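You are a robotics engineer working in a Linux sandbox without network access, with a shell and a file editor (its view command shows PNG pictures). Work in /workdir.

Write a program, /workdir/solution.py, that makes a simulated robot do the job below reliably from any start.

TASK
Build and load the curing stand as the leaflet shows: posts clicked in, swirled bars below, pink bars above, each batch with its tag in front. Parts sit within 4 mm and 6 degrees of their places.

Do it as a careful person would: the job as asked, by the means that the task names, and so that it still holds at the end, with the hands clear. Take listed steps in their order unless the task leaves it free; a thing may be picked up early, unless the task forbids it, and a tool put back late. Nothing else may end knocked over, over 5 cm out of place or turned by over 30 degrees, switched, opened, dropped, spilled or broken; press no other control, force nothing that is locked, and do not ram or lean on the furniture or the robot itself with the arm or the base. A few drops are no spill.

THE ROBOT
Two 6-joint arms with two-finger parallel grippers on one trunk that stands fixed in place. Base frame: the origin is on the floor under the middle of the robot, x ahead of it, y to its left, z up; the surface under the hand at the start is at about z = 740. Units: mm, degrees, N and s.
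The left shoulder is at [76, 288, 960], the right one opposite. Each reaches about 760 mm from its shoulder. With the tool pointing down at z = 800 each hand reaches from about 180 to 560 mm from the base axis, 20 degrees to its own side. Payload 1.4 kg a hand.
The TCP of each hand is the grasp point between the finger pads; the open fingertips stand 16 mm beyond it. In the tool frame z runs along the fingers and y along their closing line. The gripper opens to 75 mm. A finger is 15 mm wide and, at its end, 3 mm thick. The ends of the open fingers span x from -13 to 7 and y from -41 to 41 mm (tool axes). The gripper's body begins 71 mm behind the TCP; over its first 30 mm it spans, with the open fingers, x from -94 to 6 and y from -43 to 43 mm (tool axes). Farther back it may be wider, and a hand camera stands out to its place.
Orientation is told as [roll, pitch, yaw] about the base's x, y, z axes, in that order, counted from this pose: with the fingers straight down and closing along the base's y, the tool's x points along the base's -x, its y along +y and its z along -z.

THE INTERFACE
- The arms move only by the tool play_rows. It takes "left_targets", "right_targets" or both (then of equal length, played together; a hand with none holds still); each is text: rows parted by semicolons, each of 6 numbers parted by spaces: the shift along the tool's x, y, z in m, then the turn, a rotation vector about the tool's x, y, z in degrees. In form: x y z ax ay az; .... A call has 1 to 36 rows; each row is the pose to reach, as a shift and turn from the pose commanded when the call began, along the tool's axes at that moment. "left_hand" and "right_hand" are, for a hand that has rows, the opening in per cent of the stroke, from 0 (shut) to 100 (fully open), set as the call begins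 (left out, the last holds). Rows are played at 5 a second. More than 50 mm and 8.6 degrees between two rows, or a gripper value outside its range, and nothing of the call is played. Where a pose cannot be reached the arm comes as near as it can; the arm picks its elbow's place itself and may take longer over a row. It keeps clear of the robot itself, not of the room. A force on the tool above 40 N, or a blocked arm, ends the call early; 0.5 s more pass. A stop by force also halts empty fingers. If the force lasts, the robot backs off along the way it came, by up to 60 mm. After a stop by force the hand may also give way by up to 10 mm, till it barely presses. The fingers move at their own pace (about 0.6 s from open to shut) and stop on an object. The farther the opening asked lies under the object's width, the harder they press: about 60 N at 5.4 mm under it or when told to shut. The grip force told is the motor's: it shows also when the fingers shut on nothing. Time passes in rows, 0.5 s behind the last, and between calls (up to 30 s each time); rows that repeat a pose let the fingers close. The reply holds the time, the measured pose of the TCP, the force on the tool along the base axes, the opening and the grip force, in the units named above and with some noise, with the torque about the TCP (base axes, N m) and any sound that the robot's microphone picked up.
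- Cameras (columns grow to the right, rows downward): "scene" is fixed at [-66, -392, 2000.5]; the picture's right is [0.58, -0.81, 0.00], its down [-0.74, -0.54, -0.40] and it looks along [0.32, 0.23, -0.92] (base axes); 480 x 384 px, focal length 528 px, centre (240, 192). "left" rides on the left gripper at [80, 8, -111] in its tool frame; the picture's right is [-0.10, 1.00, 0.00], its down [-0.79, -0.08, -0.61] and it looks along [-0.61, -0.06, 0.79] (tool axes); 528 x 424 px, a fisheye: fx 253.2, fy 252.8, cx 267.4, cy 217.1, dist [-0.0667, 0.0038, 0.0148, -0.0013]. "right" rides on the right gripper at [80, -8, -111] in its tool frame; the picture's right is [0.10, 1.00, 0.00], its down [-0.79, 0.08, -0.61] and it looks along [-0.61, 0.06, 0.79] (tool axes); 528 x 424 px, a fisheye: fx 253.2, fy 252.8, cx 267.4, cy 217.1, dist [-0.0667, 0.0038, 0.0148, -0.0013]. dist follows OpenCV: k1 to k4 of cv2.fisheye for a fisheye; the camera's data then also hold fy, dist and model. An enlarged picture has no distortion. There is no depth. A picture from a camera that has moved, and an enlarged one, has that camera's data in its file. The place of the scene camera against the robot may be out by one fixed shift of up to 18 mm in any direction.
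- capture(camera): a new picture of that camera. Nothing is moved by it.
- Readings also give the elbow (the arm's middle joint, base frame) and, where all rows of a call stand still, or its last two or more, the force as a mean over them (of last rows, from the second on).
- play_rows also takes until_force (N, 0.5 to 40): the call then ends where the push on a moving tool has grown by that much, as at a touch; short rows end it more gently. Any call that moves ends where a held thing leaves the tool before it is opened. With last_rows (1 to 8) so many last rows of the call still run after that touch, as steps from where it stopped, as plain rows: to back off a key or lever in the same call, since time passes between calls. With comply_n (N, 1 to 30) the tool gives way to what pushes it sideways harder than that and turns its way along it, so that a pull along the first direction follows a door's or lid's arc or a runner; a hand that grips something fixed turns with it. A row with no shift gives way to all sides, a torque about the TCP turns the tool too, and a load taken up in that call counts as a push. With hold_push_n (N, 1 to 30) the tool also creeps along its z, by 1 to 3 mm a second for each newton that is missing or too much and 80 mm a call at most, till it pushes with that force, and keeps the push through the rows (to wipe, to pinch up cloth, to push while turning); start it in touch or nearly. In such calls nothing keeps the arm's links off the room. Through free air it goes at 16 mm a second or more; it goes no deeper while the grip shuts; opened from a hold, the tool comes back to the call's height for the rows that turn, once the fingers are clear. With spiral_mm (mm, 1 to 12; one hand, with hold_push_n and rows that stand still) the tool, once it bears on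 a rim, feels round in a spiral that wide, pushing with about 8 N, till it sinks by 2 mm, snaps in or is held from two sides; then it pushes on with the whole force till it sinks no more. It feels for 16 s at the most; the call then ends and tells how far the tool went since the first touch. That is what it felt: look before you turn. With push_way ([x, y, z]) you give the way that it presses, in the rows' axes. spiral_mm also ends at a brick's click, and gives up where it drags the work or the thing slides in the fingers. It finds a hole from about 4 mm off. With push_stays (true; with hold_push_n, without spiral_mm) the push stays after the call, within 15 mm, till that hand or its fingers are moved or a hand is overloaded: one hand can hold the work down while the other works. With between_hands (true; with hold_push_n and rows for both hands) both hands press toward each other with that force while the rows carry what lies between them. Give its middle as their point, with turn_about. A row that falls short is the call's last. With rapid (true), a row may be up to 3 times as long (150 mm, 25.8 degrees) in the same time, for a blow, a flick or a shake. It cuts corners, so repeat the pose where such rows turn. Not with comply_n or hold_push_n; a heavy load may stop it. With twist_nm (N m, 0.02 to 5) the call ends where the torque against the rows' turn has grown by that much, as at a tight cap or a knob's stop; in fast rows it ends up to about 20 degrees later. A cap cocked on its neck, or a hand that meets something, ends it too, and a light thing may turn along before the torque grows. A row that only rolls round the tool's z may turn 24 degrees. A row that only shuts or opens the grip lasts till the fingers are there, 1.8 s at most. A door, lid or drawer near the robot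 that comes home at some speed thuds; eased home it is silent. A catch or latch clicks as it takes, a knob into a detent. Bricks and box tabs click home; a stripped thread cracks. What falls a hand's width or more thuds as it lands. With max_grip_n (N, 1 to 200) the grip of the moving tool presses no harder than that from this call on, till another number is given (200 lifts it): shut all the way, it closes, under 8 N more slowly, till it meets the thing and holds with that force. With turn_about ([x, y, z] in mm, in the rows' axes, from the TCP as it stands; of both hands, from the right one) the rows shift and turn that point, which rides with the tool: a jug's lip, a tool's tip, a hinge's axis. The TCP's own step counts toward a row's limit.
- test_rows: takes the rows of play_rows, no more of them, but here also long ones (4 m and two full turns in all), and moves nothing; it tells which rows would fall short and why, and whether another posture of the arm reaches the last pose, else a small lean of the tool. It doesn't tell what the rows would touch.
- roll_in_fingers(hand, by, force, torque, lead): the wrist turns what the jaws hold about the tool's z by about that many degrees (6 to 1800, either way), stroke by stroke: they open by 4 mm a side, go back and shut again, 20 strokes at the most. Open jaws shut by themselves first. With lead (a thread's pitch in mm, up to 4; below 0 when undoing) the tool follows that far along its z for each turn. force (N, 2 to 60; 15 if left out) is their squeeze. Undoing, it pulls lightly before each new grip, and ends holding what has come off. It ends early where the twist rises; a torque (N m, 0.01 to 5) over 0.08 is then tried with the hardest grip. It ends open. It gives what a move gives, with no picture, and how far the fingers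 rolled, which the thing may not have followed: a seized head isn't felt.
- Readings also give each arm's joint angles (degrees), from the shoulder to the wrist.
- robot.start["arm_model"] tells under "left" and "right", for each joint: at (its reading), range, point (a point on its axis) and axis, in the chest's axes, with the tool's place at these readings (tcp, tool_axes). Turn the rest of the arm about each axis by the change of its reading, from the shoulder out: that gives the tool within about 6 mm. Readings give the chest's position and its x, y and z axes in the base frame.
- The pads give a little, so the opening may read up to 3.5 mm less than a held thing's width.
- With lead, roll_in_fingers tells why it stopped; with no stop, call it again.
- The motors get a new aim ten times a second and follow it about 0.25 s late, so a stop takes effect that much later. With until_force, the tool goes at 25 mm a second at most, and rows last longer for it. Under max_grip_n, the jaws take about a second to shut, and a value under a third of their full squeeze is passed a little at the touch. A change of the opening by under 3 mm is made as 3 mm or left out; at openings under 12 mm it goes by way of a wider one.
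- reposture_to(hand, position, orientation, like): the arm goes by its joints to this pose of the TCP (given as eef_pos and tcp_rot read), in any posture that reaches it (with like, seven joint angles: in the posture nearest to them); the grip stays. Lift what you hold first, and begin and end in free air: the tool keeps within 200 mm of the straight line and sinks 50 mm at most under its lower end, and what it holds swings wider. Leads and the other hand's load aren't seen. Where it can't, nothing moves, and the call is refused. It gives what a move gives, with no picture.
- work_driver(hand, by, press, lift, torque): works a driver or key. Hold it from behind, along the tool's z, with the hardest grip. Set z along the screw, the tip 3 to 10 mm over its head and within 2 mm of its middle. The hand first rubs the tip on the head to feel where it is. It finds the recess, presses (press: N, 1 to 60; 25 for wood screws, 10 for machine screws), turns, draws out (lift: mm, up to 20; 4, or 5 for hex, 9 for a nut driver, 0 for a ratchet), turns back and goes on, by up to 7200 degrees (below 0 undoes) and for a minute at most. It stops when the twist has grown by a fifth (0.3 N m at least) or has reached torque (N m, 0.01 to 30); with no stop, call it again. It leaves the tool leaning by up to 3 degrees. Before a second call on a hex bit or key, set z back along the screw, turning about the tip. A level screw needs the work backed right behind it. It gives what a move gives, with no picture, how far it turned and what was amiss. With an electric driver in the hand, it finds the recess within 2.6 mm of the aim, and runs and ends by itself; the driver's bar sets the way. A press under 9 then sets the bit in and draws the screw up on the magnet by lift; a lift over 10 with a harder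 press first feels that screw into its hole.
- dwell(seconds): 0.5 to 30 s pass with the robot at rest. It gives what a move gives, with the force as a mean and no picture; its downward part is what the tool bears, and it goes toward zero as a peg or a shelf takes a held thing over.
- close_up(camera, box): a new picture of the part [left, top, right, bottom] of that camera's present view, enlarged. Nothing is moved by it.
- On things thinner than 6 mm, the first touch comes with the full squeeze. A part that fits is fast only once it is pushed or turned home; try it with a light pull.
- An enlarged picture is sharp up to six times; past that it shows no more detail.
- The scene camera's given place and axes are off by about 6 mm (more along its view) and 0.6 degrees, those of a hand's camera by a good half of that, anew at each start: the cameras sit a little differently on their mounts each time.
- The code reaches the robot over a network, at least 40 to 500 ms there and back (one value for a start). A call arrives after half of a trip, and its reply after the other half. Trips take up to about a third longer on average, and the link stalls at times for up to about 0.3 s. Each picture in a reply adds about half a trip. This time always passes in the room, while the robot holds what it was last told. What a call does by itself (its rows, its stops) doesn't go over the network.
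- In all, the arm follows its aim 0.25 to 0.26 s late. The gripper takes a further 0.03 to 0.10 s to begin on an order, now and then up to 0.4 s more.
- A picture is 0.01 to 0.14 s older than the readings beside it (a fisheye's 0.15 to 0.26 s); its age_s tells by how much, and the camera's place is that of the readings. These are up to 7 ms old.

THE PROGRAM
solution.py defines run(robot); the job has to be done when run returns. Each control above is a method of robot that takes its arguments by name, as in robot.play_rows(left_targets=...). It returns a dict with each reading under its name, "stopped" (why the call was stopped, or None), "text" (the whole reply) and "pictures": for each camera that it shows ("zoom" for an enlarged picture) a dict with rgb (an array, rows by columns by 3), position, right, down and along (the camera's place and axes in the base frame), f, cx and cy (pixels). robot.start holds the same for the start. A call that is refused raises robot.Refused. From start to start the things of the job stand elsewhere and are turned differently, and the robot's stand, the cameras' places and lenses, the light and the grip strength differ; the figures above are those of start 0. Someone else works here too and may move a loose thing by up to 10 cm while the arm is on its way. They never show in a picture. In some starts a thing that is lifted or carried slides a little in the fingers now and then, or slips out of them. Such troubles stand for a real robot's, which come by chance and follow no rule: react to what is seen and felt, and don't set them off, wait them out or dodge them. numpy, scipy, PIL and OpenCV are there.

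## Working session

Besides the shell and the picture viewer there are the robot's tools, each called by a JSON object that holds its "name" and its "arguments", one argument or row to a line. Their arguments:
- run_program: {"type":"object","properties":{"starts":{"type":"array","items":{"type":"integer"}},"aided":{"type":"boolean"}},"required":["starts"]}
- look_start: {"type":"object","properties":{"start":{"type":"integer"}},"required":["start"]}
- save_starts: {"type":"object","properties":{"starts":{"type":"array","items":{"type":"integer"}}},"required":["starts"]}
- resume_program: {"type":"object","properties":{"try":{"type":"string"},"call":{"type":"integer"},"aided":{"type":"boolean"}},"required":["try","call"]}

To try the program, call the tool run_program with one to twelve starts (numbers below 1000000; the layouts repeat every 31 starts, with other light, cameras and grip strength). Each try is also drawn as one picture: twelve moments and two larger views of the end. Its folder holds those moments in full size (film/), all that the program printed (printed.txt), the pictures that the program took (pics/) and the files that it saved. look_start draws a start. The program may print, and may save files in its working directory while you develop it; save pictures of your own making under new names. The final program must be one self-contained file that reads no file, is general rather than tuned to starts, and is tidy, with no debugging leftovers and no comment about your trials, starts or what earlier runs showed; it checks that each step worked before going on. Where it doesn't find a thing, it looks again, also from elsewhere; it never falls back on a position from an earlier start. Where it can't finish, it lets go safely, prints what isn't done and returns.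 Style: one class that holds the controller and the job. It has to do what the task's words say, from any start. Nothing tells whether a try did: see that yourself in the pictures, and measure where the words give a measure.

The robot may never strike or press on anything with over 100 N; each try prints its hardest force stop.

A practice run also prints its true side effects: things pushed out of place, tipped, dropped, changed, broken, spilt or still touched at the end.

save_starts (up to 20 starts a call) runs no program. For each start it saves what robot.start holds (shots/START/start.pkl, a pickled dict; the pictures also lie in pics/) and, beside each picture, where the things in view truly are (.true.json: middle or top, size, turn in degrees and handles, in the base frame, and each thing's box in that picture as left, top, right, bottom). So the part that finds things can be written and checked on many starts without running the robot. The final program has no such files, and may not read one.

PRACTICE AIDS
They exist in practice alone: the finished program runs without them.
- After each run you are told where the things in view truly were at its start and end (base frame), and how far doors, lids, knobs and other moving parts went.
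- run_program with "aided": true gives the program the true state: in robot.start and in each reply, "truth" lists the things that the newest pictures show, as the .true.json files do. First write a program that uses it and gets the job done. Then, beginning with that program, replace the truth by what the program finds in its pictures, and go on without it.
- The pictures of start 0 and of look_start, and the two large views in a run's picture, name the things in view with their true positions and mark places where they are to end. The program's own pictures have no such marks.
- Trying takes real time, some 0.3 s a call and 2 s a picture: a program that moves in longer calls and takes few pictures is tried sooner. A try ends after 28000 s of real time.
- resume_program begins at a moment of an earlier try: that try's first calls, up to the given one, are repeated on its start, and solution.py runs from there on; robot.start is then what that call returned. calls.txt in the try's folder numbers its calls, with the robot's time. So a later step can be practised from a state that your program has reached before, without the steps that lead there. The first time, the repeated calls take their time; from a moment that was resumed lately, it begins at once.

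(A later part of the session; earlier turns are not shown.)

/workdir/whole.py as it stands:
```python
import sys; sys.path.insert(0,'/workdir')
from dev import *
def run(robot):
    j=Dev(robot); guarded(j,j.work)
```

```bash
cd /workdir && ls && wc -l parts/*.py core.py dev.py whole.py
```

```text
__pycache__
an1.py
an2.py
an3.py
build.sh
core.py
crop.py
ctl0.py
dev.py
dry.py
dry.sh
ed.py
exp1.py
exp2.py
exp3.py
kin.py
lg.sh
lib0.py
log.txt
log6.pkl
mont.py
off.py
parts
parts_bak1
pics
pulses.pkl
runs
shots
solution.py
st.py
start0
t1.py
t2.py
t3.py
t4.py
t5.py
t6.py
v
v1.py
v10.py
v11.py
v2.py
v3.py
v4.py
v5.py
v6.py
v7.py
v8.py
v9.py
vis0.py
w1.py
w2.py
w3.py
whole.py
z1.py
   124 parts/a_geometry.py
   322 parts/b_models.py
   376 parts/c_seeing.py
   229 parts/d_moving.py
    89 parts/e_job.py
   377 parts/f_job.py
  1517 core.py
    73 dev.py
     4 whole.py
  3111 total
```

```bash
cd /workdir && cat parts/a_geometry.py parts/b_models.py
```

```text
"""Builds and loads the soap curing stand in the leaflet's order.

The hand cameras fit outline models of the parts.  A Kalman filter learns from these fits how far
each arm truly is from its readings, and every part is steered to its seat by sight.
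Units are mm, degrees and N; poses are 4 x 4 matrices in the base frame.
"""
import re
from functools import lru_cache
from itertools import islice, product
from types import SimpleNamespace as Bag

import cv2
import numpy as np
from scipy.spatial.transform import Rotation

TABLE = 740.0
SIDE = {'left': 1, 'right': -1}
DOWN = np.diag([-1.0, 1.0, -1.0])
JOINT_LOW, JOINT_HIGH = np.array([-120, -60, 21, -86, -84, -115]), np.array([120, 110, 165, 86, 84, 115])


# ---------------------------------------------------------------- poses and arm geometry

def rx(a):
    c, s = np.cos(np.radians(a)), np.sin(np.radians(a))
    return np.array([[1, 0, 0], [0, c, -s], [0, s, c]])


def ry(a):
    c, s = np.cos(np.radians(a)), np.sin(np.radians(a))
    return np.array([[c, 0, s], [0, 1, 0], [-s, 0, c]])


def rz(a):
    c, s = np.cos(np.radians(a)), np.sin(np.radians(a))
    return np.array([[c, -s, 0], [s, c, 0], [0, 0, 1]])


def pose(p=(0, 0, 0), R=np.eye(3)):
    T = np.eye(4)
    T[:3, :3], T[:3, 3] = R, p
    return T


def inv(T):
    return pose(-T[:3, :3].T @ T[:3, 3], T[:3, :3].T)


def apply(T, points):
    return np.asarray(points, float) @ T[:3, :3].T + T[:3, 3]


def nudged(T, step):
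    """T shifted, and turned about its own origin, by a step given in the outer frame's axes."""
    return pose(T[:3, 3] + step[:3], Rotation.from_rotvec(step[3:], degrees=True).as_matrix() @ T[:3, :3])


def offset(A, B):
    """The step that nudges A to B."""
    return np.r_[B[:3, 3] - A[:3, 3], Rotation.from_matrix(B[:3, :3] @ A[:3, :3].T).as_rotvec(degrees=True)]


def raised(T, height):
    return pose((0, 0, height)) @ T


def heading(T):
    return np.degrees(np.arctan2(T[1, 0], T[0, 0]))


def unit(v):
    return v / (np.linalg.norm(v, axis=-1, keepdims=True) + 1e-12)


def tool_turn(yaw=0.0, tilt=0.0):
    """Fingers down, then swung ahead by tilt about their closing line, then turned by yaw."""
    return rz(yaw) @ ry(-tilt) @ DOWN


def shoulder(hand):
    return np.array([60.0, 300.0 * SIDE[hand], 960.0])


def chain(hand, q):
    """The tool's pose and the Jacobian (mm and degrees per degree) at the six joint angles q."""
    A = rz(q[0])
    B = A @ ry(q[1])
    C = B @ ry(q[2] - 90)
    D = C @ ry(q[3] - 90)
    R = D @ rx(q[4]) @ rz(q[5]) @ DOWN
    links = [shoulder(hand), A @ [20, 0, 0], B @ [0, 0, 264], C @ [245, 0, 60], D @ [0, 0, -74], np.zeros(3)]
    points = np.cumsum(links, 0)
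    tcp = points[-1] + R @ [44, 0, 166.3]
    axes = np.array([A[:, 2], A[:, 1], A[:, 1], A[:, 1], D[:, 0], -R[:, 2]])
    return pose(tcp, R), np.c_[np.radians(np.cross(axes, tcp - points)), axes].T


def joints(hand, T, least_bend=0.0):
    """The joint angles that bring the tool to T, or as near as an arm with that bend at the elbow comes."""
    R = T[:3, :3]
    wrist = T[:3, 3] - R @ [44, 0, 166.3] - shoulder(hand)
    swing = np.degrees(np.arctan2(wrist[1], wrist[0]))
    M = rz(-swing) @ R @ DOWN
    pitch = np.degrees(np.arctan2(M[0, 2], M[2, 2]))
    v = rz(-swing) @ wrist + ry(pitch) @ [0, 0, 74] - [20, 0, 0]
    upper, fore = 264.0, np.hypot(245, 60)
    bend = np.arccos(np.clip((v[0] ** 2 + v[2] ** 2 - upper ** 2 - fore ** 2) / (2 * upper * fore), -1, 1))
    bend = max(bend, np.radians(least_bend))
    lift = np.degrees(np.arctan2(v[0], v[2]) - np.arctan2(fore * np.sin(bend), upper + fore * np.cos(bend)))
    elbow = np.degrees(bend + np.arctan2(60, 245))
    return np.array([swing, lift, elbow, pitch + 180 - lift - elbow,
                     np.degrees(np.arcsin(-M[1, 2])), np.degrees(np.arctan2(M[1, 0], M[1, 1]))])


def friction(q):
    """Degrees by which each joint trails its command; the shoulder's share grows with its load."""
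    reach = 20 + 264 * np.sin(np.radians(q[1])) + 252 * np.sin(np.radians(q[1] + q[2] - 14))
    return np.array([0.45, 0.25 + 0.0026 * reach, 0.9, 0.78, 0.68, 0.68])


def joint_margin(q):
    """Degrees left to the nearest end of a joint's useful range; a nearly straight elbow counts threefold."""
    return min(((q - JOINT_LOW) / [1, 1, 3, 1, 1, 1]).min(), (JOINT_HIGH - q).min())


# ---------------------------------------------------------------- shapes of the parts

# Colour weights under which an outline is a step down from inside to outside; ANY takes every step.
WOOD, DARK_WOOD, PINK = (1.2, 0.3, -1.0), (1.0, -0.9, -0.6), (1.0, -2.0, 1.0)
BRIGHT, DARK, ANY = (0.4, 0.4, 0.2), (-0.4, -0.4, -0.2), (0.0, 0.0, 0.0)

# A shelf's origin is under the middle of its frame; y runs along it and the tag holder is at -x.
SHELF_TOP, POCKET_FLOOR = 17.0, 8.0
POCKETS = 48.0 * (np.arange(6) - 2.5)
HOLES = [(44.0 * i, 156.0 * j) for i in (1, -1) for j in (1, -1)]
SLOT_X, SLOT_FLOOR = -65.5, 5.0
# Bars, tags and the rack have their origin in the middle; half sizes:
BAR, TAG, RACK = np.array([41.5, 14.0, 30.0]), np.array([1.5, 25.0, 18.0]), np.array([20.0, 170.0, 9.0])
RACK_POSTS, RACK_TAGS = (-75.0, -25.0, 25.0, 75.0), (-135.0, 135.0)
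# A post's origin is the middle of its lower shoulder.
POST_RADIUS, POST_BODY, PEG_RADIUS, PEG_UP, PEG_DOWN = 8.0, 86.0, 4.0, 22.0, 11.0


def inside(points, T, boxes, grow=0.0):
    """Which points lie in one of the boxes of a body at T."""
    local = apply(inv(T), points)[:, None]
    return ((local > boxes[:, 0] - grow) & (local < boxes[:, 1] + grow)).all(2).any(1)


def solids(bodies):
    """The boxes of bodies, each given as (pose, boxes), by their middles, axes and half sizes."""
    rows = [(apply(T, (low + high) / 2), T[:3, :3], (high - low) / 2) for T, boxes in bodies for low, high in boxes]
    return tuple(map(np.array, zip(*rows)))


def gap(points, obstacles, enough=20.0):
    """How far the points stay from the solids; below zero inside one."""
    middles, axes, halves = obstacles
    span = np.einsum('nij,nj->ni', np.abs(axes), halves) + enough
    near = ((middles + span > points.min(0)) & (middles - span < points.max(0))).all(1)
    if not near.any():
        return enough
    points = points[points[:, 2] < (middles + span)[near, 2].max()]
    beyond = np.abs((points - middles[near, None]) @ axes[near]) - halves[near, None]
    return np.maximum(np.maximum(beyond[..., 0], beyond[..., 1]), beyond[..., 2]).min(initial=enough)


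def lattice(low, high, step):
    axes = [np.linspace(a, b, int(np.ceil((b - a) / step)) + 1) for a, b in zip(low, high)]
    return np.stack(np.meshgrid(*axes, indexing='ij'), -1).reshape(-1, 3)


def skin(low, high, step):
    points = lattice(low, high, step)
    return points[(np.isclose(points, low) | np.isclose(points, high)).any(1)]


def line(a, b, outward, colour, step=4.0):
    """Outline samples, a row each: point, tangent, outward direction, colour weights."""
    a, b = np.array(a, float), np.array(b, float)
    n = max(1, round(np.linalg.norm(b - a) / step))
    points = a + ((np.arange(n) + 0.5) / n)[:, None] * (b - a)
    return np.c_[points, np.tile(np.r_[unit(b - a), outward, colour], (n, 1))]


def arc(centre, radius, angles, sense, colour):
    out = np.c_[np.cos(np.radians(angles)), np.sin(np.radians(angles)), 0 * angles]
    return np.c_[centre + radius * out, np.cross([0, 0, 1], out), sense * out, np.tile(colour, (len(out), 1))]


def shelf_outline(green):
    top, rows = SHELF_TOP, []
    for s in (-1, 1):
        rows += [line((57, 2 * s, top), (57, 168 * s, top), (1, 0, 0), WOOD),
                 line((-57, 36 * s, top), (-57, 168 * s, top), (-1, 0, 0), WOOD),
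                 line((-72, 33 * s, top), (-59, 33 * s, top), (0, s, 0), WOOD),
                 line((-74, 0, top), (-74, 31 * s, top), (-1, 0, 0), WOOD),
                 line((SLOT_X + 2.15 * s, -24, top), (SLOT_X + 2.15 * s, 24, top), (-s, 0, 0), WOOD)]
        for a, b in ((-54, -34), (34, 54)) if green else ((-54, 54),):
            rows.append(line((a, 170 * s, top), (b, 170 * s, top), (0, s, 0), WOOD))
        if not green:
            rows.append(line((-41, 136 * s, top), (41, 136 * s, top), (0, -s, 0), WOOD))
        for y in POCKETS:
            rows.append(line((44 * s, y - 13, top), (44 * s, y + 13, top), (-s, 0, 0), WOOD))
            rows += [line((23 * s + 6 * t, y - 10, 8), (23 * s + 6 * t, y + 10, 8), (t, 0, 0), WOOD) for t in (-1, 1)]
        for k, (a, b) in product(range(-2, 3), ((-41, -33), (-12, 12), (33, 41))):
            rows.append(line((a, 48 * k + 8 * s, 16.7), (b, 48 * k + 8 * s, 16.7), (0, s, 0), WOOD))
    rows += [arc((x, y, top), 4.8 if green else 4.4, np.arange(0.0, 360, 20), -1, WOOD) for x, y in HOLES]
    return np.vstack(rows)


def box_outline(half, eye, colour, crease, step=3.0):
    """The edges of a box that show from eye; a crease steps down from the upper face to the side."""
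    rows = []
    for along, si, sj in product(range(3), (-1, 1), (-1, 1)):
        i, j = [k for k in range(3) if k != along]
        ni, nj, t = si * np.eye(3)[i], sj * np.eye(3)[j], np.eye(3)[along]
        middle = (ni + nj) * (half - 0.15)
        facing = unit(eye - middle) @ np.c_[ni, nj]
        spacing = step / max(np.linalg.norm(np.cross(t, unit(eye - middle))), 0.15)
        ends = middle - t * max(half[along] - 2, 0.5), middle + t * max(half[along] - 2, 0.5)
        if facing.min() < 0 < facing.max():
            rows.append(line(*ends, ni + nj, colour, spacing))
        elif facing.min() > 0.1 and crease is not None and j == 2:
            rows.append(line(*ends, ni - nj, crease, spacing))
    return np.vstack(rows)


def post_outline(eye):
    toward = np.degrees(np.arctan2(eye[1], eye[0]))
    rows = [arc((0, 0, z), radius, toward + np.arange(-60.0, 61, 10), 1, ANY) for z, radius in ((0, POST_RADIUS), (-PEG_DOWN, PEG_RADIUS))]
    for s, (radius, a, b) in product((-1, 1), ((POST_RADIUS, 2, POST_BODY - 2), (PEG_RADIUS, -PEG_DOWN, -PEG_DOWN + 5),
                                               (PEG_RADIUS, POST_BODY + 6, POST_BODY + PEG_UP - 4))):
        out = rz(toward + s * np.degrees(np.arccos(min(1.0, radius / np.hypot(*eye[:2])))))[:, 0]
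        rows.append(line(radius * out + [0, 0, a], radius * out + [0, 0, b], out, ANY, 2.5))
    return np.vstack(rows)


def finger_outline(opening):
    rows, y = [], opening / 2
    for s in (-1, 1):
        rows += [line((6.0, s * (y + 2.45), 12), (6.3, s * (y + 6.5), -12), (0, s, 0), DARK, 1.5),
                 line((7.0, s * (y + 9.5), -22), (7.0, s * (y + 17.9), -42), (0, s, 0), DARK, 2),
                 line((-14.6, s * y, 6), (-30.4, s * y, -18), (0, -s, 0), DARK, 1.5),
                 line((4.4, s * (y + 0.7), 16), (4.4, s * (y + 2.0), 16), (0, 0, 1), DARK, 0.25)]
    return np.vstack(rows)


def hand_boxes(opening):
    """The gripper and its camera as boxes (low corner, high corner) in the tool frame."""
    steps = ((16, 0, -16, 4.5), (0, -16, -28, 7), (-16, -38, -45, 16), (-38, -50, -65, 22), (-50, -70, -94, 22))
    boxes = [((back, min(s * opening / 2, s * (opening / 2 + thick)), rear),
              (7, max(s * opening / 2, s * (opening / 2 + thick)), front))
             for front, rear, back, thick in steps for s in (-1, 1)]
    return np.array(boxes + [((-94, -45, -220), (7, 45, -60))], float)


@lru_cache(maxsize=64)
def hand_points(opening):
    """Points on the skin of the gripper, its camera and the wrist, in the tool frame."""
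    points = [skin((-94, -45, -100), (7, 45, -66), 15), skin((-80, -36, -230), (-8, 36, -110), 40),
              skin((66, -24, -130), (98, 24, -101), 13), skin((10, -15, -140), (60, 15, -110), 15)]
    for z, s in product((16, 8, 0, -10, -20, -30, -40, -50, -58), (-1, 1)):
        back = np.interp(-z, (-16, 38, 53, 58), (-9, -45, -70, -94))
        thick = np.interp(-z, (-16, 14, 50), (2.5, 6.8, 24.5))
        points += [lattice((back, s * y, z), (4.5 if z > 12 else 7, s * y, z), 10) for y in (opening / 2, opening / 2 + thick)]
    return np.vstack(points)


PAD = np.array([-5.0, 0.0, 6.0])        # the middle of the finger pads in the tool frame
# The trunk and the shoulders, which the arms keep out of by their readings.
ROBOT = solids([(np.eye(4), np.array([((-300, -440, 0), (165, 440, 857)), ((-50, 230, 856), (126, 370, 1060)),
                                      ((-50, -370, 856), (126, -230, 1060))], float))])
SHELF_BOXES = np.array(
    [((50.5 * s - 6.5, -136, 0), (50.5 * s + 6.5, 136, 17)) for s in (-1, 1)]
    + [((-57, 153 * s - 17, 0), (57, 153 * s + 17, 17)) for s in (-1, 1)]
    + [((23 * s - 6, -136, 0), (23 * s + 6, 136, 8)) for s in (-1, 1)]
    + [((-44, 48 * k - 8, 8), (44, 48 * k + 8, 16.7)) for k in range(-2, 3)] + [((-74, -33, 0), (-57, 33, 17))], float)
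SHELF_OUTLINE = {'bottom shelf': shelf_outline(False), 'green shelf': shelf_outline(True)}
BOXES = {'bottom shelf': SHELF_BOXES, 'green shelf': SHELF_BOXES, 'rack': np.array([(-RACK, RACK)]),
         'swirled bar': np.array([(-BAR, BAR)]), 'pink bar': np.array([(-BAR, BAR)]),
         'swirl tag': np.array([(-TAG, TAG)]), 'rose tag': np.array([(-TAG, TAG)]),
         'post': np.array([((-7, -7, 0), (7, 7, POST_BODY)), ((-3, -3, -PEG_DOWN), (3, 3, POST_BODY + PEG_UP))], float)}


def outline(kind, eye):
    """The outline samples of a part as seen from eye, both in the part's own frame."""
    if kind in SHELF_OUTLINE:
        return SHELF_OUTLINE[kind]
    if kind == 'post':
        return post_outline(eye)
    return box_outline(BOXES[kind][0, 1], eye, *{
        'rack': (DARK_WOOD, None, 4.0), 'pink bar': (PINK, BRIGHT), 'swirled bar': (ANY, ANY),
        'rose tag': (PINK, None, 2.0), 'swirl tag': (ANY, None, 2.0)}[kind])


def crosses(points, eye, boxes, grow, start=0.0):
    """Which sight lines from the points to the eye run through a box, from start mm along them on."""
    way = eye - points
    length = np.linalg.norm(way, axis=1)
    way = way / length[:, None]
    way[np.abs(way) < 1e-9] = 1e-9
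    hit = np.zeros(len(points), bool)
    for low, high in boxes:
        a, b = (low - grow - points) / way, (high + grow - points) / way
        enter, leave = np.minimum(a, b).max(1), np.maximum(a, b).min(1)
        hit |= (enter < leave) & (leave > start) & (enter < length)
    return hit


# ---------------------------------------------------------------- pictures

def project(lens, X):
    """Pixels of points given in the camera's frame."""
    x, y, z = X[..., 0], X[..., 1], X[..., 2]
    if lens.get('model') == 'fisheye':
        radius = np.hypot(x, y) + 1e-9
        angle = np.arctan2(radius, z)
        scale = angle * np.polyval(np.r_[lens['dist'][::-1], 1.0], angle ** 2) / radius
    else:
        scale = 1 / np.maximum(z, 1e-3)
    return np.stack([lens['cx'] + lens['f'] * x * scale, lens['cy'] + lens.get('fy', lens['f']) * y * scale], -1) - 0.5


def sample(image, pixels):
    pixels = np.clip(pixels, -1, 2000).astype(np.float32)
    return cv2.remap(image, pixels[..., 0], pixels[..., 1], cv2.INTER_LINEAR, borderMode=cv2.BORDER_REPLICATE)


def pixels_of(view, points):
    return project(view.lens, apply(inv(view.tool @ view.mount), points))


def in_picture(view, points):
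    X = apply(inv(view.tool @ view.mount), points)
    uv = project(view.lens, X)
    height, width = view.image.shape[:2]
    return (uv > 3).all(1) & (uv < [width - 4, height - 4]).all(1) & (unit(X)[:, 2] > np.cos(np.radians(61)))


def edge_steps(view, rows, reach):
    """Scans across each outline sample (base frame), reach pixels either way at every half pixel.

    Returns the colour steps met, and how each sample's place on its scan changes with its place in space."""
    X = rows[:, :3]
    uv = pixels_of(view, X)
    slope = np.stack([pixels_of(view, X + d) - uv for d in 0.01 * np.eye(3)], 1) / 0.01
    tangent = unit(np.einsum('nk,nkp->np', rows[:, 3:6], slope))
    normal = np.c_[-tangent[:, 1], tangent[:, 0]]
    normal *= np.where(np.einsum('nk,nkp,np->n', rows[:, 6:9], slope, normal) < 0, -1, 1)[:, None]
    across = uv[:, None] + np.arange(-reach - 1, reach + 1.01, 0.5)[None, :, None] * normal[:, None]
    profile = sum(sample(view.image, across + k * tangent[:, None]) for k in (-1, 0, 1)) / 3
    drop, colour = profile[:, :-2] - profile[:, 2:], rows[:, 9:12]
    any_step = np.sqrt((drop ** 2).mean(2) + 1.5 * (drop[..., 0] - drop[..., 2]) ** 2)
    steps = np.where(colour.any(1)[:, None], np.einsum('nsc,nc->ns', drop, colour), any_step)
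    return steps, np.einsum('nkp,np->nk', slope, normal)


def peaks(steps):
    inner = steps[:, 1:-1]
    return np.where((inner >= steps[:, :-2]) & (inner >= steps[:, 2:]), np.maximum(inner, 0), 0)


def nearest_edges(steps):
    """How many pixels each sample lies outside its edge, and a weight for that finding."""
    peak, n = peaks(steps), np.arange(len(steps))
    reach = (peak.shape[1] - 1) / 4
    s = np.linspace(-reach, reach, peak.shape[1])
    best = np.argmax(np.sqrt(peak) * np.exp(-0.4 * (s / reach) ** 2), 1)
    before, here, after = (steps[n, best + k] for k in range(3))
    error = -s[best] - 0.5 * np.clip(0.5 * (before - after) / np.minimum(before - 2 * here + after, -1e-6), -1, 1)
    return error, np.clip((peak[n, best] - 3) / 6, 0, 1) / (1 + (3 * error / reach) ** 2)


def consensus(steps, J, cov):
    """The change, of those that cov allows, which lays most samples on edges; J gives pixels per change."""
    steps, J = steps[::len(J) // 300 + 1], J[::len(J) // 300 + 1]
    peak = peaks(steps)
    peak = np.pad(peak / (peak + 10), ((0, 0), (8, 8))).astype(np.float32)
    chance, root, n = np.random.default_rng(0), np.linalg.cholesky(cov), np.arange(len(J))
    best = np.zeros((1, len(cov)))
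    for scale, blur, count in ((1.5, 5, 1500), (0.5, 4, 60), (0.25, 3, 40), (0.1, 2, 30), (0.04, 1.5, 20)):
        s = np.arange(-12, 13)
        merit = np.max([np.roll(peak, k, 1) * w for k, w in zip(s, np.exp(-0.5 * (s / blur) ** 2))], 0)
        trials = np.r_[best, best.repeat(count, 0) + scale * chance.standard_normal((count * len(best), len(cov)))]
        place = np.clip(np.round(2 * trials @ (J @ root).T).astype(int) + peak.shape[1] // 2, 0, peak.shape[1] - 1)
        score = merit[n, place].mean(1) - 0.002 * (trials ** 2).sum(1)
        best = trials[np.argsort(-score)[:16]]
    return root @ best[0]


def improvement(steps, J, prior, so_far):
    """One robust Gauss-Newton step, and the covariance that it leaves."""
    error, weight = nearest_edges(steps)
    cov = np.linalg.inv(prior + J.T @ (J * weight[:, None]))
    return -cov @ (prior @ so_far + J.T @ (weight * error)), cov


def borne_out(steps):
    """How well each sample has an edge within about a pixel, from 0 to 1."""
    peak = peaks(steps)
    s = (np.arange(peak.shape[1]) - peak.shape[1] // 2) / 2
    return (np.clip((peak - 3) / 6, 0, 1) * np.clip(2 - np.abs(s), 0, 1)).max(1)


def lever(points, origin, gradient):
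    """The gradient with respect to a step (shift and turn) of the body that carries the points."""
    return np.c_[gradient, np.radians(np.cross(points - origin, gradient))]


def placed(T, rows):
    R = T[:3, :3].T
    return np.c_[apply(T, rows[:, :3]), rows[:, 3:6] @ R, rows[:, 6:9] @ R, rows[:, 9:]]


def softened(rgb):
    return cv2.GaussianBlur(rgb.astype(np.float32), (0, 0), 0.6)


def white_balance(rgb):
    """The gains under which the grey of table and floor reads 128."""
    dots = softened(rgb)[::4, ::4].reshape(-1, 3)
    dots = dots[(dots.mean(1) > 75) & (dots.max(1) < 250)]
    grey = np.median(dots, 0)
    for _ in range(3):
        tint = np.ptp(np.log(np.maximum(dots, 1) / grey), axis=1)
        grey = np.median(dots[tint < np.median(tint)], 0)
    return (128 / grey).astype(np.float32)


def unlike_table(colours):
    """From 0 for the table's plain grey to 1 for what is coloured, dark or white."""
    light = colours.mean(-1)
    return np.clip(np.max([np.ptp(colours, axis=-1) / (0.12 * light.clip(20)) - 0.5, (85 - light) / 20, (light - 185) / 20], 0), 0, 1)


def soap_kind(colours):
    """Which soap has a top face of these colours, if any."""
    if len(colours) < 20:
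        return None
    if (colours @ PINK > 0.15 * colours.mean(1)).mean() > 0.7:
        return 'pink bar'
    if (colours @ [1, 0, -1] > 20).mean() > 0.35 and colours.mean(1).std() > 18:
        return 'swirled bar'
    return None
```

```bash
cd /workdir && cat parts/c_seeing.py
```

```text
# ---------------------------------------------------------------- the controller and the job

# What the filter holds for an arm: joint offsets, their change with reach and height, a shift of the
# shoulder, a turn of the tool, and a rest that holds only near the latest picture.
ARM_SPREAD = np.r_[0.7, [2.0] * 5, [0.3] * 6, 2, 2, 3, [0.3] * 3, [1.3] * 3, [0.3] * 3]
ARM_STATES = len(ARM_SPREAD)
LYING = np.array([1, 1, 0.003, 0.001, 0.001, 0.2])      # relative freedom of a thing on a level support
MAP_STEP = 2.0
STIFFNESS = np.array([80, 80, 80, 12, 12, 12])          # of the joints, in N m per radian
PULSE_GAIN = 0.6        # a pulse moves a joint by this share of what it asks beyond the friction
LOST_AIM = np.diag(np.array([3, 3, 3, 0.7, 0.7, 0.7]) ** 2)     # doubt about the commanded pose at the start or after a stop
REACHES = (22, 5, 4, 3, 2, 2, 2)        # pixels scanned in the rounds of a fit; the first is a rough search

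REST = {hand: pose((300, 420 * SIDE[hand], 970), DOWN) for hand in SIDE}
# How a part is handled: its width between the fingers, its weight, the grip's height in its frame and force, how far
# the fingers rise to clear it, how deep it sits, how far its underside lies below its origin, the room wanted round the
# fingers, the miss allowed over its seat, how far it may be off when seen anew where it stood and in the fingers,
# and whether its seat is so narrow that it takes enlarged pictures.
BAR_STYLE = Bag(width=28, weight=1.3, height=13, force=30, clear=42, depth=9, foot=BAR[2], room=4,
                slack=np.array([0.9, 0.7, 2.5, 1.5, 1.2, 0.6]), spread=np.array([2.5, 2.5, 0.75, 0.25, 0.25, 2]),
                play=np.array([2, 0.4, 3, 0.4, 2.5, 0.4]), narrow=False)
TAG_STYLE = Bag(width=50, weight=0, height=13, force=15, clear=34, depth=12, foot=TAG[2], room=2.5,
                slack=np.array([0.3, 0.35, 2.5, 1.5, 1.5, 0.5]), spread=np.array([1.5, 1.5, 0.3, 0.3, 2, 1.5]),
                play=np.array([0.03, 0.4, 3, 1.5, 2.5, 0.4]), narrow=True)
STYLES = {'swirled bar': BAR_STYLE, 'pink bar': BAR_STYLE, 'swirl tag': TAG_STYLE, 'rose tag': TAG_STYLE,
          'post': Bag(width=16, weight=0.15, height=POST_BODY - 18, force=200, clear=60, depth=PEG_DOWN, foot=PEG_DOWN, room=4,
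                      slack=np.array([0.3, 0.3, 2.5, 1.2, 1.2, 4]), spread=np.array([1.5, 1.5, 0.2, 0.1, 0.1, 0.01]),
                      play=np.array([0.03, 0.4, 3, 0.3, 0.02, 0.01]), narrow=True),
          'green shelf': Bag(width=16, weight=2.0, height=14, force=200, clear=30, depth=PEG_UP, foot=0, room=1.5,
                             slack=np.array([0.45, 0.45, 2.5, 0.6, 1.2, 0.2]), spread=None,
                             play=np.array([2, 0.5, 2.5, 1, 2.5, 0.5]), narrow=False)}
BATCH = {'left': 'swirled bar', 'right': 'pink bar'}
GRASP_SLACK = np.array([1.0, 1.0, 2.0, 1.5, 1.5, 1.2])
POST_LEAN, POST_LEAD = 6.0, 0.3         # a post enters leaning by this angle, this far beyond the hole's middle
HOVER = 4.0             # height over a seat's mouth at which a part is lined up


class Trouble(Exception):
    """A step did not work out; missing is the part, if any, that has to be looked for."""

    def __init__(self, message, missing=None):
        super().__init__(message)
        self.missing = missing


class Job:
    def __init__(self, robot):
        self.robot, self.reply = robot, robot.start
        self.aim = {hand: self.reading(hand) for hand in SIDE}
        self.nominal_mount = {hand: inv(self.reading(hand)) @ self.camera_pose(robot.start['pictures'][hand])
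                              for hand in SIDE}
        self.mount = dict(self.nominal_mount)
        self.last_look = dict(self.aim)
        self.aim_doubt = {hand: LOST_AIM for hand in SIDE}
        self.stickiness = {hand: np.array([0.15, 0.05, 0, 0, 0, 0]) for hand in SIDE}
        self.parts, self.table = [], Bag(T=np.eye(4))
        self.bottom, self.green, self.rack = self.marks = [
            self.new_part(kind) for kind in ('bottom shelf', 'green shelf', 'rack')]
        self.state = np.zeros(2 * ARM_STATES + 6 * len(self.marks))
        self.cov = np.diag(np.r_[ARM_SPREAD, ARM_SPREAD, np.zeros(6 * len(self.marks))] ** 2)
        self.keep_out = [(np.eye(4), np.array([((0, -2000, 0), (2000, 2000, TABLE - 1))]))]

    def new_part(self, kind, T=None):
        """T is the part's pose, grip its pose in the hand that holds it, seat its pose on the base that carries it."""
        self.parts.append(Bag(kind=kind, T=T, hand=None, grip=None, base=None, seat=None, done=False, number=len(self.parts)))
        return self.parts[-1]

    # ------------------------------------------------------------ where the hands truly are

    def reading(self, hand):
        turn = Rotation.from_euler('xyz', self.reply[hand + '_tcp_rot'], degrees=True).as_matrix()
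        return pose(self.reply[hand + '_eef_pos'], turn @ DOWN)

    def angles(self, hand):
        swing, lift, _, elbow, pitch, sway, roll = self.reply[hand + '_joint angles']
        return np.array([-SIDE[hand] * swing, lift, elbow, pitch, SIDE[hand] * (sway - 90), SIDE[hand] * roll])

    def opening(self, hand):
        return self.reply[hand + '_opening']

    @staticmethod
    def camera_pose(picture):
        u, _, vt = np.linalg.svd(np.c_[picture['right'], picture['down'], picture['along']])
        return pose(picture['position'], u @ vt)

    def arm_states(self, hand):
        return np.arange(ARM_STATES) + ARM_STATES * (hand == 'right')

    def mark_states(self, mark):
        return np.arange(6) + 2 * ARM_STATES + 6 * mark.number

    def error_rows(self, hand, read):
        """The matrix that turns the filter's state into the step from a read pose to the true one."""
        J = chain(hand, joints(hand, read))[1]
        reach = (np.hypot(*(read[:2, 3] - shoulder(hand)[:2])) - 400) / 150
        rows = np.zeros((6, len(self.state)))
        rows[:, self.arm_states(hand)] = np.c_[J, J[:, 1:4] * reach, J[:, 1:4] * (read[2, 3] - 900) / 100,
                                               np.eye(6)[:, :3], np.eye(6)[:, 3:] @ read[:3, :3], np.eye(6)]
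        return rows

    def true_pose(self, hand, read=None):
        read = self.reading(hand) if read is None else read
        return nudged(read, self.error_rows(hand, read) @ self.state)

    def read_pose(self, hand, T):
        """What the arm reads when the tool is truly at T."""
        read = T
        for _ in range(3):
            read = nudged(read, offset(self.true_pose(hand, read), T))
        return read

    def doubt(self, mark, spread, afresh=False):
        """Widens the filter's doubt about a landmark's pose; afresh drops all it knew of it."""
        k = self.mark_states(mark)
        if afresh:
            self.cov[k], self.cov[:, k] = 0, 0
        self.cov[k, k] += np.asarray(spread) ** 2

    # ------------------------------------------------------------ seeing

    def view_from(self, hand, picture):
        gains = white_balance(picture['rgb'])
        return Bag(hand=hand, read=self.reading(hand), tool=self.true_pose(hand), mount=self.mount[hand], gains=gains,
                   opening=self.opening(hand), image=softened(picture['rgb']) * gains, lens=picture)

    def enlarged(self, view, point):
        """The view's surroundings of a point, three times as large."""
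        u, v = (int(n) for n in np.clip(pixels_of(view, point), 88, np.array(view.image.shape[1::-1]) - 88))
        picture = self.robot.close_up(camera=view.hand, box=[u - 88, v - 88, u + 88, v + 88])['pictures']['zoom']
        mount = view.mount @ pose(R=(inv(self.camera_pose(view.lens)) @ self.camera_pose(picture))[:3, :3])
        return Bag(**{**vars(view), 'mount': mount, 'image': softened(picture['rgb']) * view.gains, 'lens': picture})

    def capture(self, hand):
        return self.view_from(hand, self.robot.capture(camera=hand)['pictures'][hand])

    def look(self, hand):
        view = self.capture(hand)
        self.register(view)
        return view

    def calibrate(self, views):
        """Finds where a camera sits on its hand from the outline of the fingers."""
        nominal = mount = self.nominal_mount[views[0].hand]
        prior = np.diag(np.array([3, 2, 4, 0.25, 0.25, 0.25]) ** -2.0)
        for reach in (12, 9, 6, 3, 2, 2):
            bare = [Bag(image=view.image, lens=view.lens, tool=np.eye(4), mount=mount) for view in views]
            steps, J = map(np.concatenate, zip(*(self.scan(b, placed(inv(mount), finger_outline(view.opening)), mount, reach)
                                                 for b, view in zip(bare, views))))
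            mount = nudged(mount, improvement(steps, -J, prior, offset(nominal, mount))[0])
        self.mount[views[0].hand] = mount
        for view in views:
            view.mount = mount

    def pose_in(self, view, part):
        if part.hand is None:
            return part.T
        return (view.tool if part.hand == view.hand else self.true_pose(part.hand)) @ part.grip

    def clear_sight(self, view, points, own=None, behind=0.0):
        """Which points show in the view, not hidden by the hand or by a part other than own."""
        eye = (view.tool @ view.mount)[:3, 3]
        clear = in_picture(view, points)
        covers = [(view.tool, hand_boxes(view.opening), 1.5)]
        covers += [(self.pose_in(view, part), BOXES[part.kind], 1.5) for part in self.parts
                   if part is not own and part.T is not None and own is not False]
        for T, boxes, grow in covers:
            back = inv(T)
            clear[clear] = ~crosses(apply(back, points[clear]), apply(back, eye), boxes, grow, behind)
        return clear

    def showing(self, view, part, T):
        """The samples of a part's outline, in its own frame, that the view shows with the part at T."""
        eye = apply(inv(T), (view.tool @ view.mount)[:3, 3])
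        rows = outline(part.kind, eye)
        if part.kind in SHELF_OUTLINE:
            rows = rows[~crosses(rows[:, :3], eye, SHELF_BOXES, -0.4)]
        return rows[self.clear_sight(view, apply(T, rows[:, :3]), part, 3.0)]

    @staticmethod
    def scan(view, rows, T, reach):
        """The colour steps across outline samples placed at T, and their pixels' gradients for a step of T."""
        rows = placed(T, rows)
        steps, gradient = edge_steps(view, rows, reach)
        return steps, lever(rows[:, :3], T[:3, 3], gradient)

    def fit(self, views, part, start, spread, pivot=None):
        """The part's pose by its outline, and the share of that outline which the pictures bear out.

        The spread tells how far it may be from start, along its own axes and turned about its origin or a pivot."""
        root = np.kron(np.eye(2), start[:3, :3]) * spread
        if pivot is not None:
            root[:3, 3:] = np.radians(np.cross(root[3:, 3:].T, start[:3, 3] - pivot)).T
        T, support, cov = start, 0.0, root @ root.T
        for k, reach in enumerate(REACHES):
            if k in (0, 1, 3):
                shown = [(view, rows) for view in views for rows in [self.showing(view, part, T)] if len(rows)]
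            if sum(len(rows) for _, rows in shown) < 12:
                return start, 0.0
            steps, J = map(np.concatenate, zip(*(self.scan(view, rows, T, reach) for view, rows in shown)))
            if k == 0:
                T = nudged(T, consensus(steps, J, cov))
            else:
                T = nudged(T, improvement(steps, J, np.linalg.inv(cov), offset(start, T))[0])
                support = borne_out(steps).mean()
        return T, support

    def top_view(self, view, grid):
        """The view laid onto a grid of points, and where the hand and the picture's rim leave it clear."""
        coarse = grid[::2, ::2]
        clear = self.clear_sight(view, coarse.reshape(-1, 3), False).reshape(coarse.shape[:2]).astype(np.uint8)
        return (cv2.GaussianBlur(sample(view.image, pixels_of(view, grid)), (0, 0), 0.6),
                cv2.erode(clear, None).repeat(2, 0).repeat(2, 1)[:len(grid), :grid.shape[1]])

    def search(self, views, kind, start, span, turns, count=1):
        """The likeliest poses of a level part within span (x, y) of start, by the outline of its top."""
        rows = placed(pose(R=start[:3, :3]), outline(kind, start[2, :3] * 1e5 + 1e-3))
        rows = rows[rows[:, 2] > rows[:, 2].max() - 2]
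        wooden = kind in SHELF_OUTLINE or kind == 'rack'
        radius = int(np.linalg.norm(rows[:, :2], axis=1).max() / MAP_STEP) + 5
        xs, ys = (np.arange(-n, n + 1) * MAP_STEP for n in np.array(span) // MAP_STEP + radius)
        grid = np.stack(np.meshgrid(xs, ys, [rows[:, 2].mean()], indexing='ij'), -1)[:, :, 0] + start[:3, 3]
        edges, seen, tint = 0, 1e-3, np.ones(grid.shape[:2])
        for view in views:
            top, clear = self.top_view(view, grid)
            slope = np.gradient(top, axis=0) + 1j * np.gradient(top, axis=1)
            if wooden:
                step = -slope @ rows[0, 9:]
            else:
                step = (slope ** 2).mean(2) + 1.5 * (slope[..., 0] - slope[..., 2]) ** 2
                tint = np.minimum(tint, np.where(clear, unlike_table(top), 1))
            weight = clear * unit((view.tool @ view.mount)[:3, 3] - grid)[..., 2] ** 4
            edges, seen = edges + weight * step / (np.abs(step) + (12 if wooden else 30)), seen + weight
        edges, tint = edges / seen, cv2.morphologyEx(tint, cv2.MORPH_CLOSE, np.ones((5, 5)))
        field = cv2.GaussianBlur(np.dstack([edges.real, edges.imag, tint * (seen > 2e-3)]).astype(np.float32), (0, 0), 0.8)
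        scores = []
        for turn in turns:
            turned = placed(pose(R=rz(turn)), rows)
            out = unit(turned[:, 6:8])
            way = (out @ [1, 1j]) ** (1 if wooden else 2)
            kernel = np.zeros((2 * radius + 1, 2 * radius + 1, 3), np.float32)
            for shift, value in ((0, np.c_[way.real, way.imag, 0 * way.real]), (-3, [0, 0, 1.5 * (not wooden)]), (4, [0, 0, -1.5 * (not wooden)])):
                np.add.at(kernel, tuple(np.round((turned[:, :2] + shift * out).T / MAP_STEP).astype(int) + radius), value)
            scores.append(cv2.matchTemplate(field, kernel, cv2.TM_CCORR))
        best, which, poses = np.max(scores, 0), np.argmax(scores, 0), []
        for _ in range(count):
            i, j = np.unravel_index(best.argmax(), best.shape)
            poses.append(nudged(start, np.r_[xs[i + radius], ys[j + radius], 0, 0, 0, turns[which[i, j]]]))
            best[max(i - 4, 0):i + 5, max(j - 4, 0):j + 5] = -np.inf
        return poses

    def register(self, view, guesses=None):
        """Fits the landmarks in a view and updates the filter with them; says which bore the fit out."""
        hand, near = view.hand, self.arm_states(view.hand)[-6:]
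        keep = np.exp(-np.linalg.norm(offset(self.last_look[hand], view.read) * [1, 1, 1, 3, 3, 3]) / 120 - 0.03)
        self.last_look[hand] = view.read
        self.state[near] *= keep
        self.cov[near] *= keep
        self.cov[:, near] *= keep
        self.cov[near, near] += (1 - keep ** 2) * ARM_SPREAD[-6:] ** 2
        marks = [mark for mark in self.marks if mark.T is not None and mark.hand is None]
        for mark in marks:
            self.doubt(mark, 0.15 * LYING)
        marks, G, before, step, after, support = self.agree(view, marks, guesses or {}, 0.3)
        if not marks:
            bars = [part for part in self.parts if part.base is self.table and part.T is not None and 'bar' in part.kind]
            bars.sort(key=lambda bar: -len(self.showing(view, bar, bar.T)))
            marks, G, before, step, after, support = self.agree(view, bars[:3], {}, 0.7)
        gain = self.cov @ G.T @ np.linalg.inv(before)
        self.state += gain @ step
        self.cov -= gain @ (before - after) @ gain.T
        for mark in self.marks:
            k = self.mark_states(mark)
            if mark.T is not None:
                mark.T, self.state[k] = nudged(mark.T, self.state[k]), 0
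        for part in self.parts[len(self.marks):]:
            if part.base is not None and part.T is not None:
                part.T = part.base.T @ part.seat
        view.tool = nudged(view.read, G[:6] @ (self.state - gain @ step) + step[:6])
        view.support = {mark.kind: share for mark, share in zip(marks, support)}

    def agree(self, view, marks, guesses, least):
        """Aligns the view with those of the parts that it bears out; a part that is no landmark counts as roughly known."""
        while True:
            G, noise = self.error_rows(view.hand, view.read), [0.15, 0.15, 0.15, 0.06, 0.06, 0.06]
            for mark in marks:
                if mark.number < len(self.marks):
                    G, noise = np.r_[G, np.eye(len(self.state))[self.mark_states(mark)]], noise + [0.05] * 3 + [0.02] * 3
                else:
                    G, noise = np.r_[G, 0 * G[:6]], noise + [2, 2, 0.2, 0.1, 0.1, 1]
            before = G @ self.cov @ G.T + np.diag(np.square(noise))
            step, after, support = self.align(view, marks, guesses, before)
            if min(support, default=1) >= least:
                return marks, G, before, step, after, support
            marks = [mark for mark, share in zip(marks, support) if share >= least]

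    def align(self, view, marks, guesses, before):
        """The steps of the tool and the landmarks that best explain a view, their covariance and support."""
        expected, prior = self.error_rows(view.hand, view.read) @ self.state, np.linalg.inv(before)
        step = np.concatenate([np.zeros(6)] + [offset(m.T, guesses.get(m.kind, m.T)) for m in marks])
        for k, reach in enumerate((9, 7, 5) + REACHES[1:] if guesses else REACHES):
            view.tool = nudged(view.read, expected + step[:6])
            poses = [nudged(mark.T, step[6 * i + 6:6 * i + 12]) for i, mark in enumerate(marks)]
            if k in (0, 1, 3):
                shown = [self.showing(view, mark, T) for mark, T in zip(marks, poses)]
            used = [i for i, rows in enumerate(shown) if len(rows) >= 25]
            if not used:
                return 0 * step, before, [0.0] * len(marks)
            scans = [self.scan(view, shown[i], poses[i], reach) for i in used]
            steps, own = map(np.concatenate, zip(*scans))
            owner = np.repeat(used, [len(shown[i]) for i in used])
            arms = np.array([T[:3, 3] - view.tool[:3, 3] for T in poses])[owner]
            J = np.hstack([-own - np.c_[0 * arms, np.radians(np.cross(arms, own[:, :3]))]]
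                          + [own * (owner == i)[:, None] for i in range(len(marks))])
            if reach == REACHES[0]:
                step = step + consensus(steps, J, before)
            else:
                change, after = improvement(steps, J, prior, step)
                step = step + change
        return step, after, [borne_out(steps)[owner == i].mean() if i in used else 0.0 for i in range(len(marks))]

    def colours(self, views, T, points):
        """The colours, from all views that show them, of points given in the frame T."""
        points = apply(T, points)
        return np.concatenate([sample(v.image, pixels_of(v, points)[None])[0][self.clear_sight(v, points, False)]
                               for v in views])

    def find_shelves(self, view):
        """Poses for the shelves that a view shows well, told apart by their end blocks."""
        guesses = {}
        ends = [(x, y, SHELF_TOP) for x in range(-24, 25, 8) for y in (-158, -150, 150, 158)]
        for T in self.search([view], 'green shelf', pose((380, 0, TABLE)), (220, 260), np.arange(-21, 22, 3), 14):
            T, support = self.fit([view], self.green, T, [4, 4, 5, 2, 2, 1.5])
            dots = self.colours([view], T, ends)
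            for kind, fits in (('green shelf', dots[:, 1] > dots[:, 0] + 12), ('bottom shelf', dots[:, 0] > dots[:, 2] + 45)):
                if len(dots) < 7 or support < 0.45 or fits.mean() < 0.75:
                    continue
                score = support * len(self.showing(view, self.green, T)) ** 0.5
                if score > guesses.get(kind, (0, None))[0]:
                    guesses[kind] = score, T
        return {kind: T for kind, (_, T) in guesses.items()}

    def adopt(self, view, guesses):
        """Registers a view from guessed poses; a landmark that is new or far from its place starts afresh."""
        for mark in self.marks:
            if mark.kind in guesses:
                T = guesses[mark.kind]
                allowed = 8 + 4 * np.sqrt((lambda G: (G @ self.cov @ G.T).diagonal())(self.error_rows(view.hand, view.read))[:3].sum())
                if mark.T is None or np.linalg.norm(offset(mark.T, T)[:2]) > allowed:
                    mark.T = pose((*T[:2, 3], TABLE + (RACK[2] if mark is self.rack else 0)), rz(heading(T)))
                    self.doubt(mark, 50 * LYING, afresh=True)
        self.register(view, guesses)

    def find_rack(self, view):
        start = pose((*apply(self.bottom.T, (120, 0, 0))[:2], TABLE + RACK[2]))
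        fits = [self.fit([view], self.rack, T, 9 * LYING) for T in self.search([view], 'rack', start, (70, 120), np.arange(-15, 16, 2), 4)]
        T, support = max(fits, key=lambda fit: fit[1])
        return {'rack': T} if support > 0.5 else {}

    def occupied(self, points, but=None):
        """Whether one of the points lies in a known part."""
        return any(inside(points, part.T, BOXES[part.kind]).any() for part in self.parts
                   if part is not but and part.T is not None and part.hand is None)

    def bar_candidates(self, views, start, span, count):
        """(support, kind, pose) of what looks like a bar on the table and is no known part, best first."""
        found, top = [], lattice((-35, -9, 30), (35, 9, 30), 6)
        for T in self.search(views, 'swirled bar', start, span, np.arange(-90, 90, 6), count):
            if self.occupied(apply(T, lattice(8 - BAR, BAR - 8, 12))) or soap_kind(self.colours(views, T, top)) is None:
                continue
            T, support = self.fit(views, Bag(kind='swirled bar'), T, 2.5 * LYING * [1, 1, 1, 1, 1, 5])
            kind = soap_kind(self.colours(views, T, top))
            if kind and support > 0.66:
                found.append((support, kind, T))
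        return sorted(found, key=lambda item: -item[0])
```

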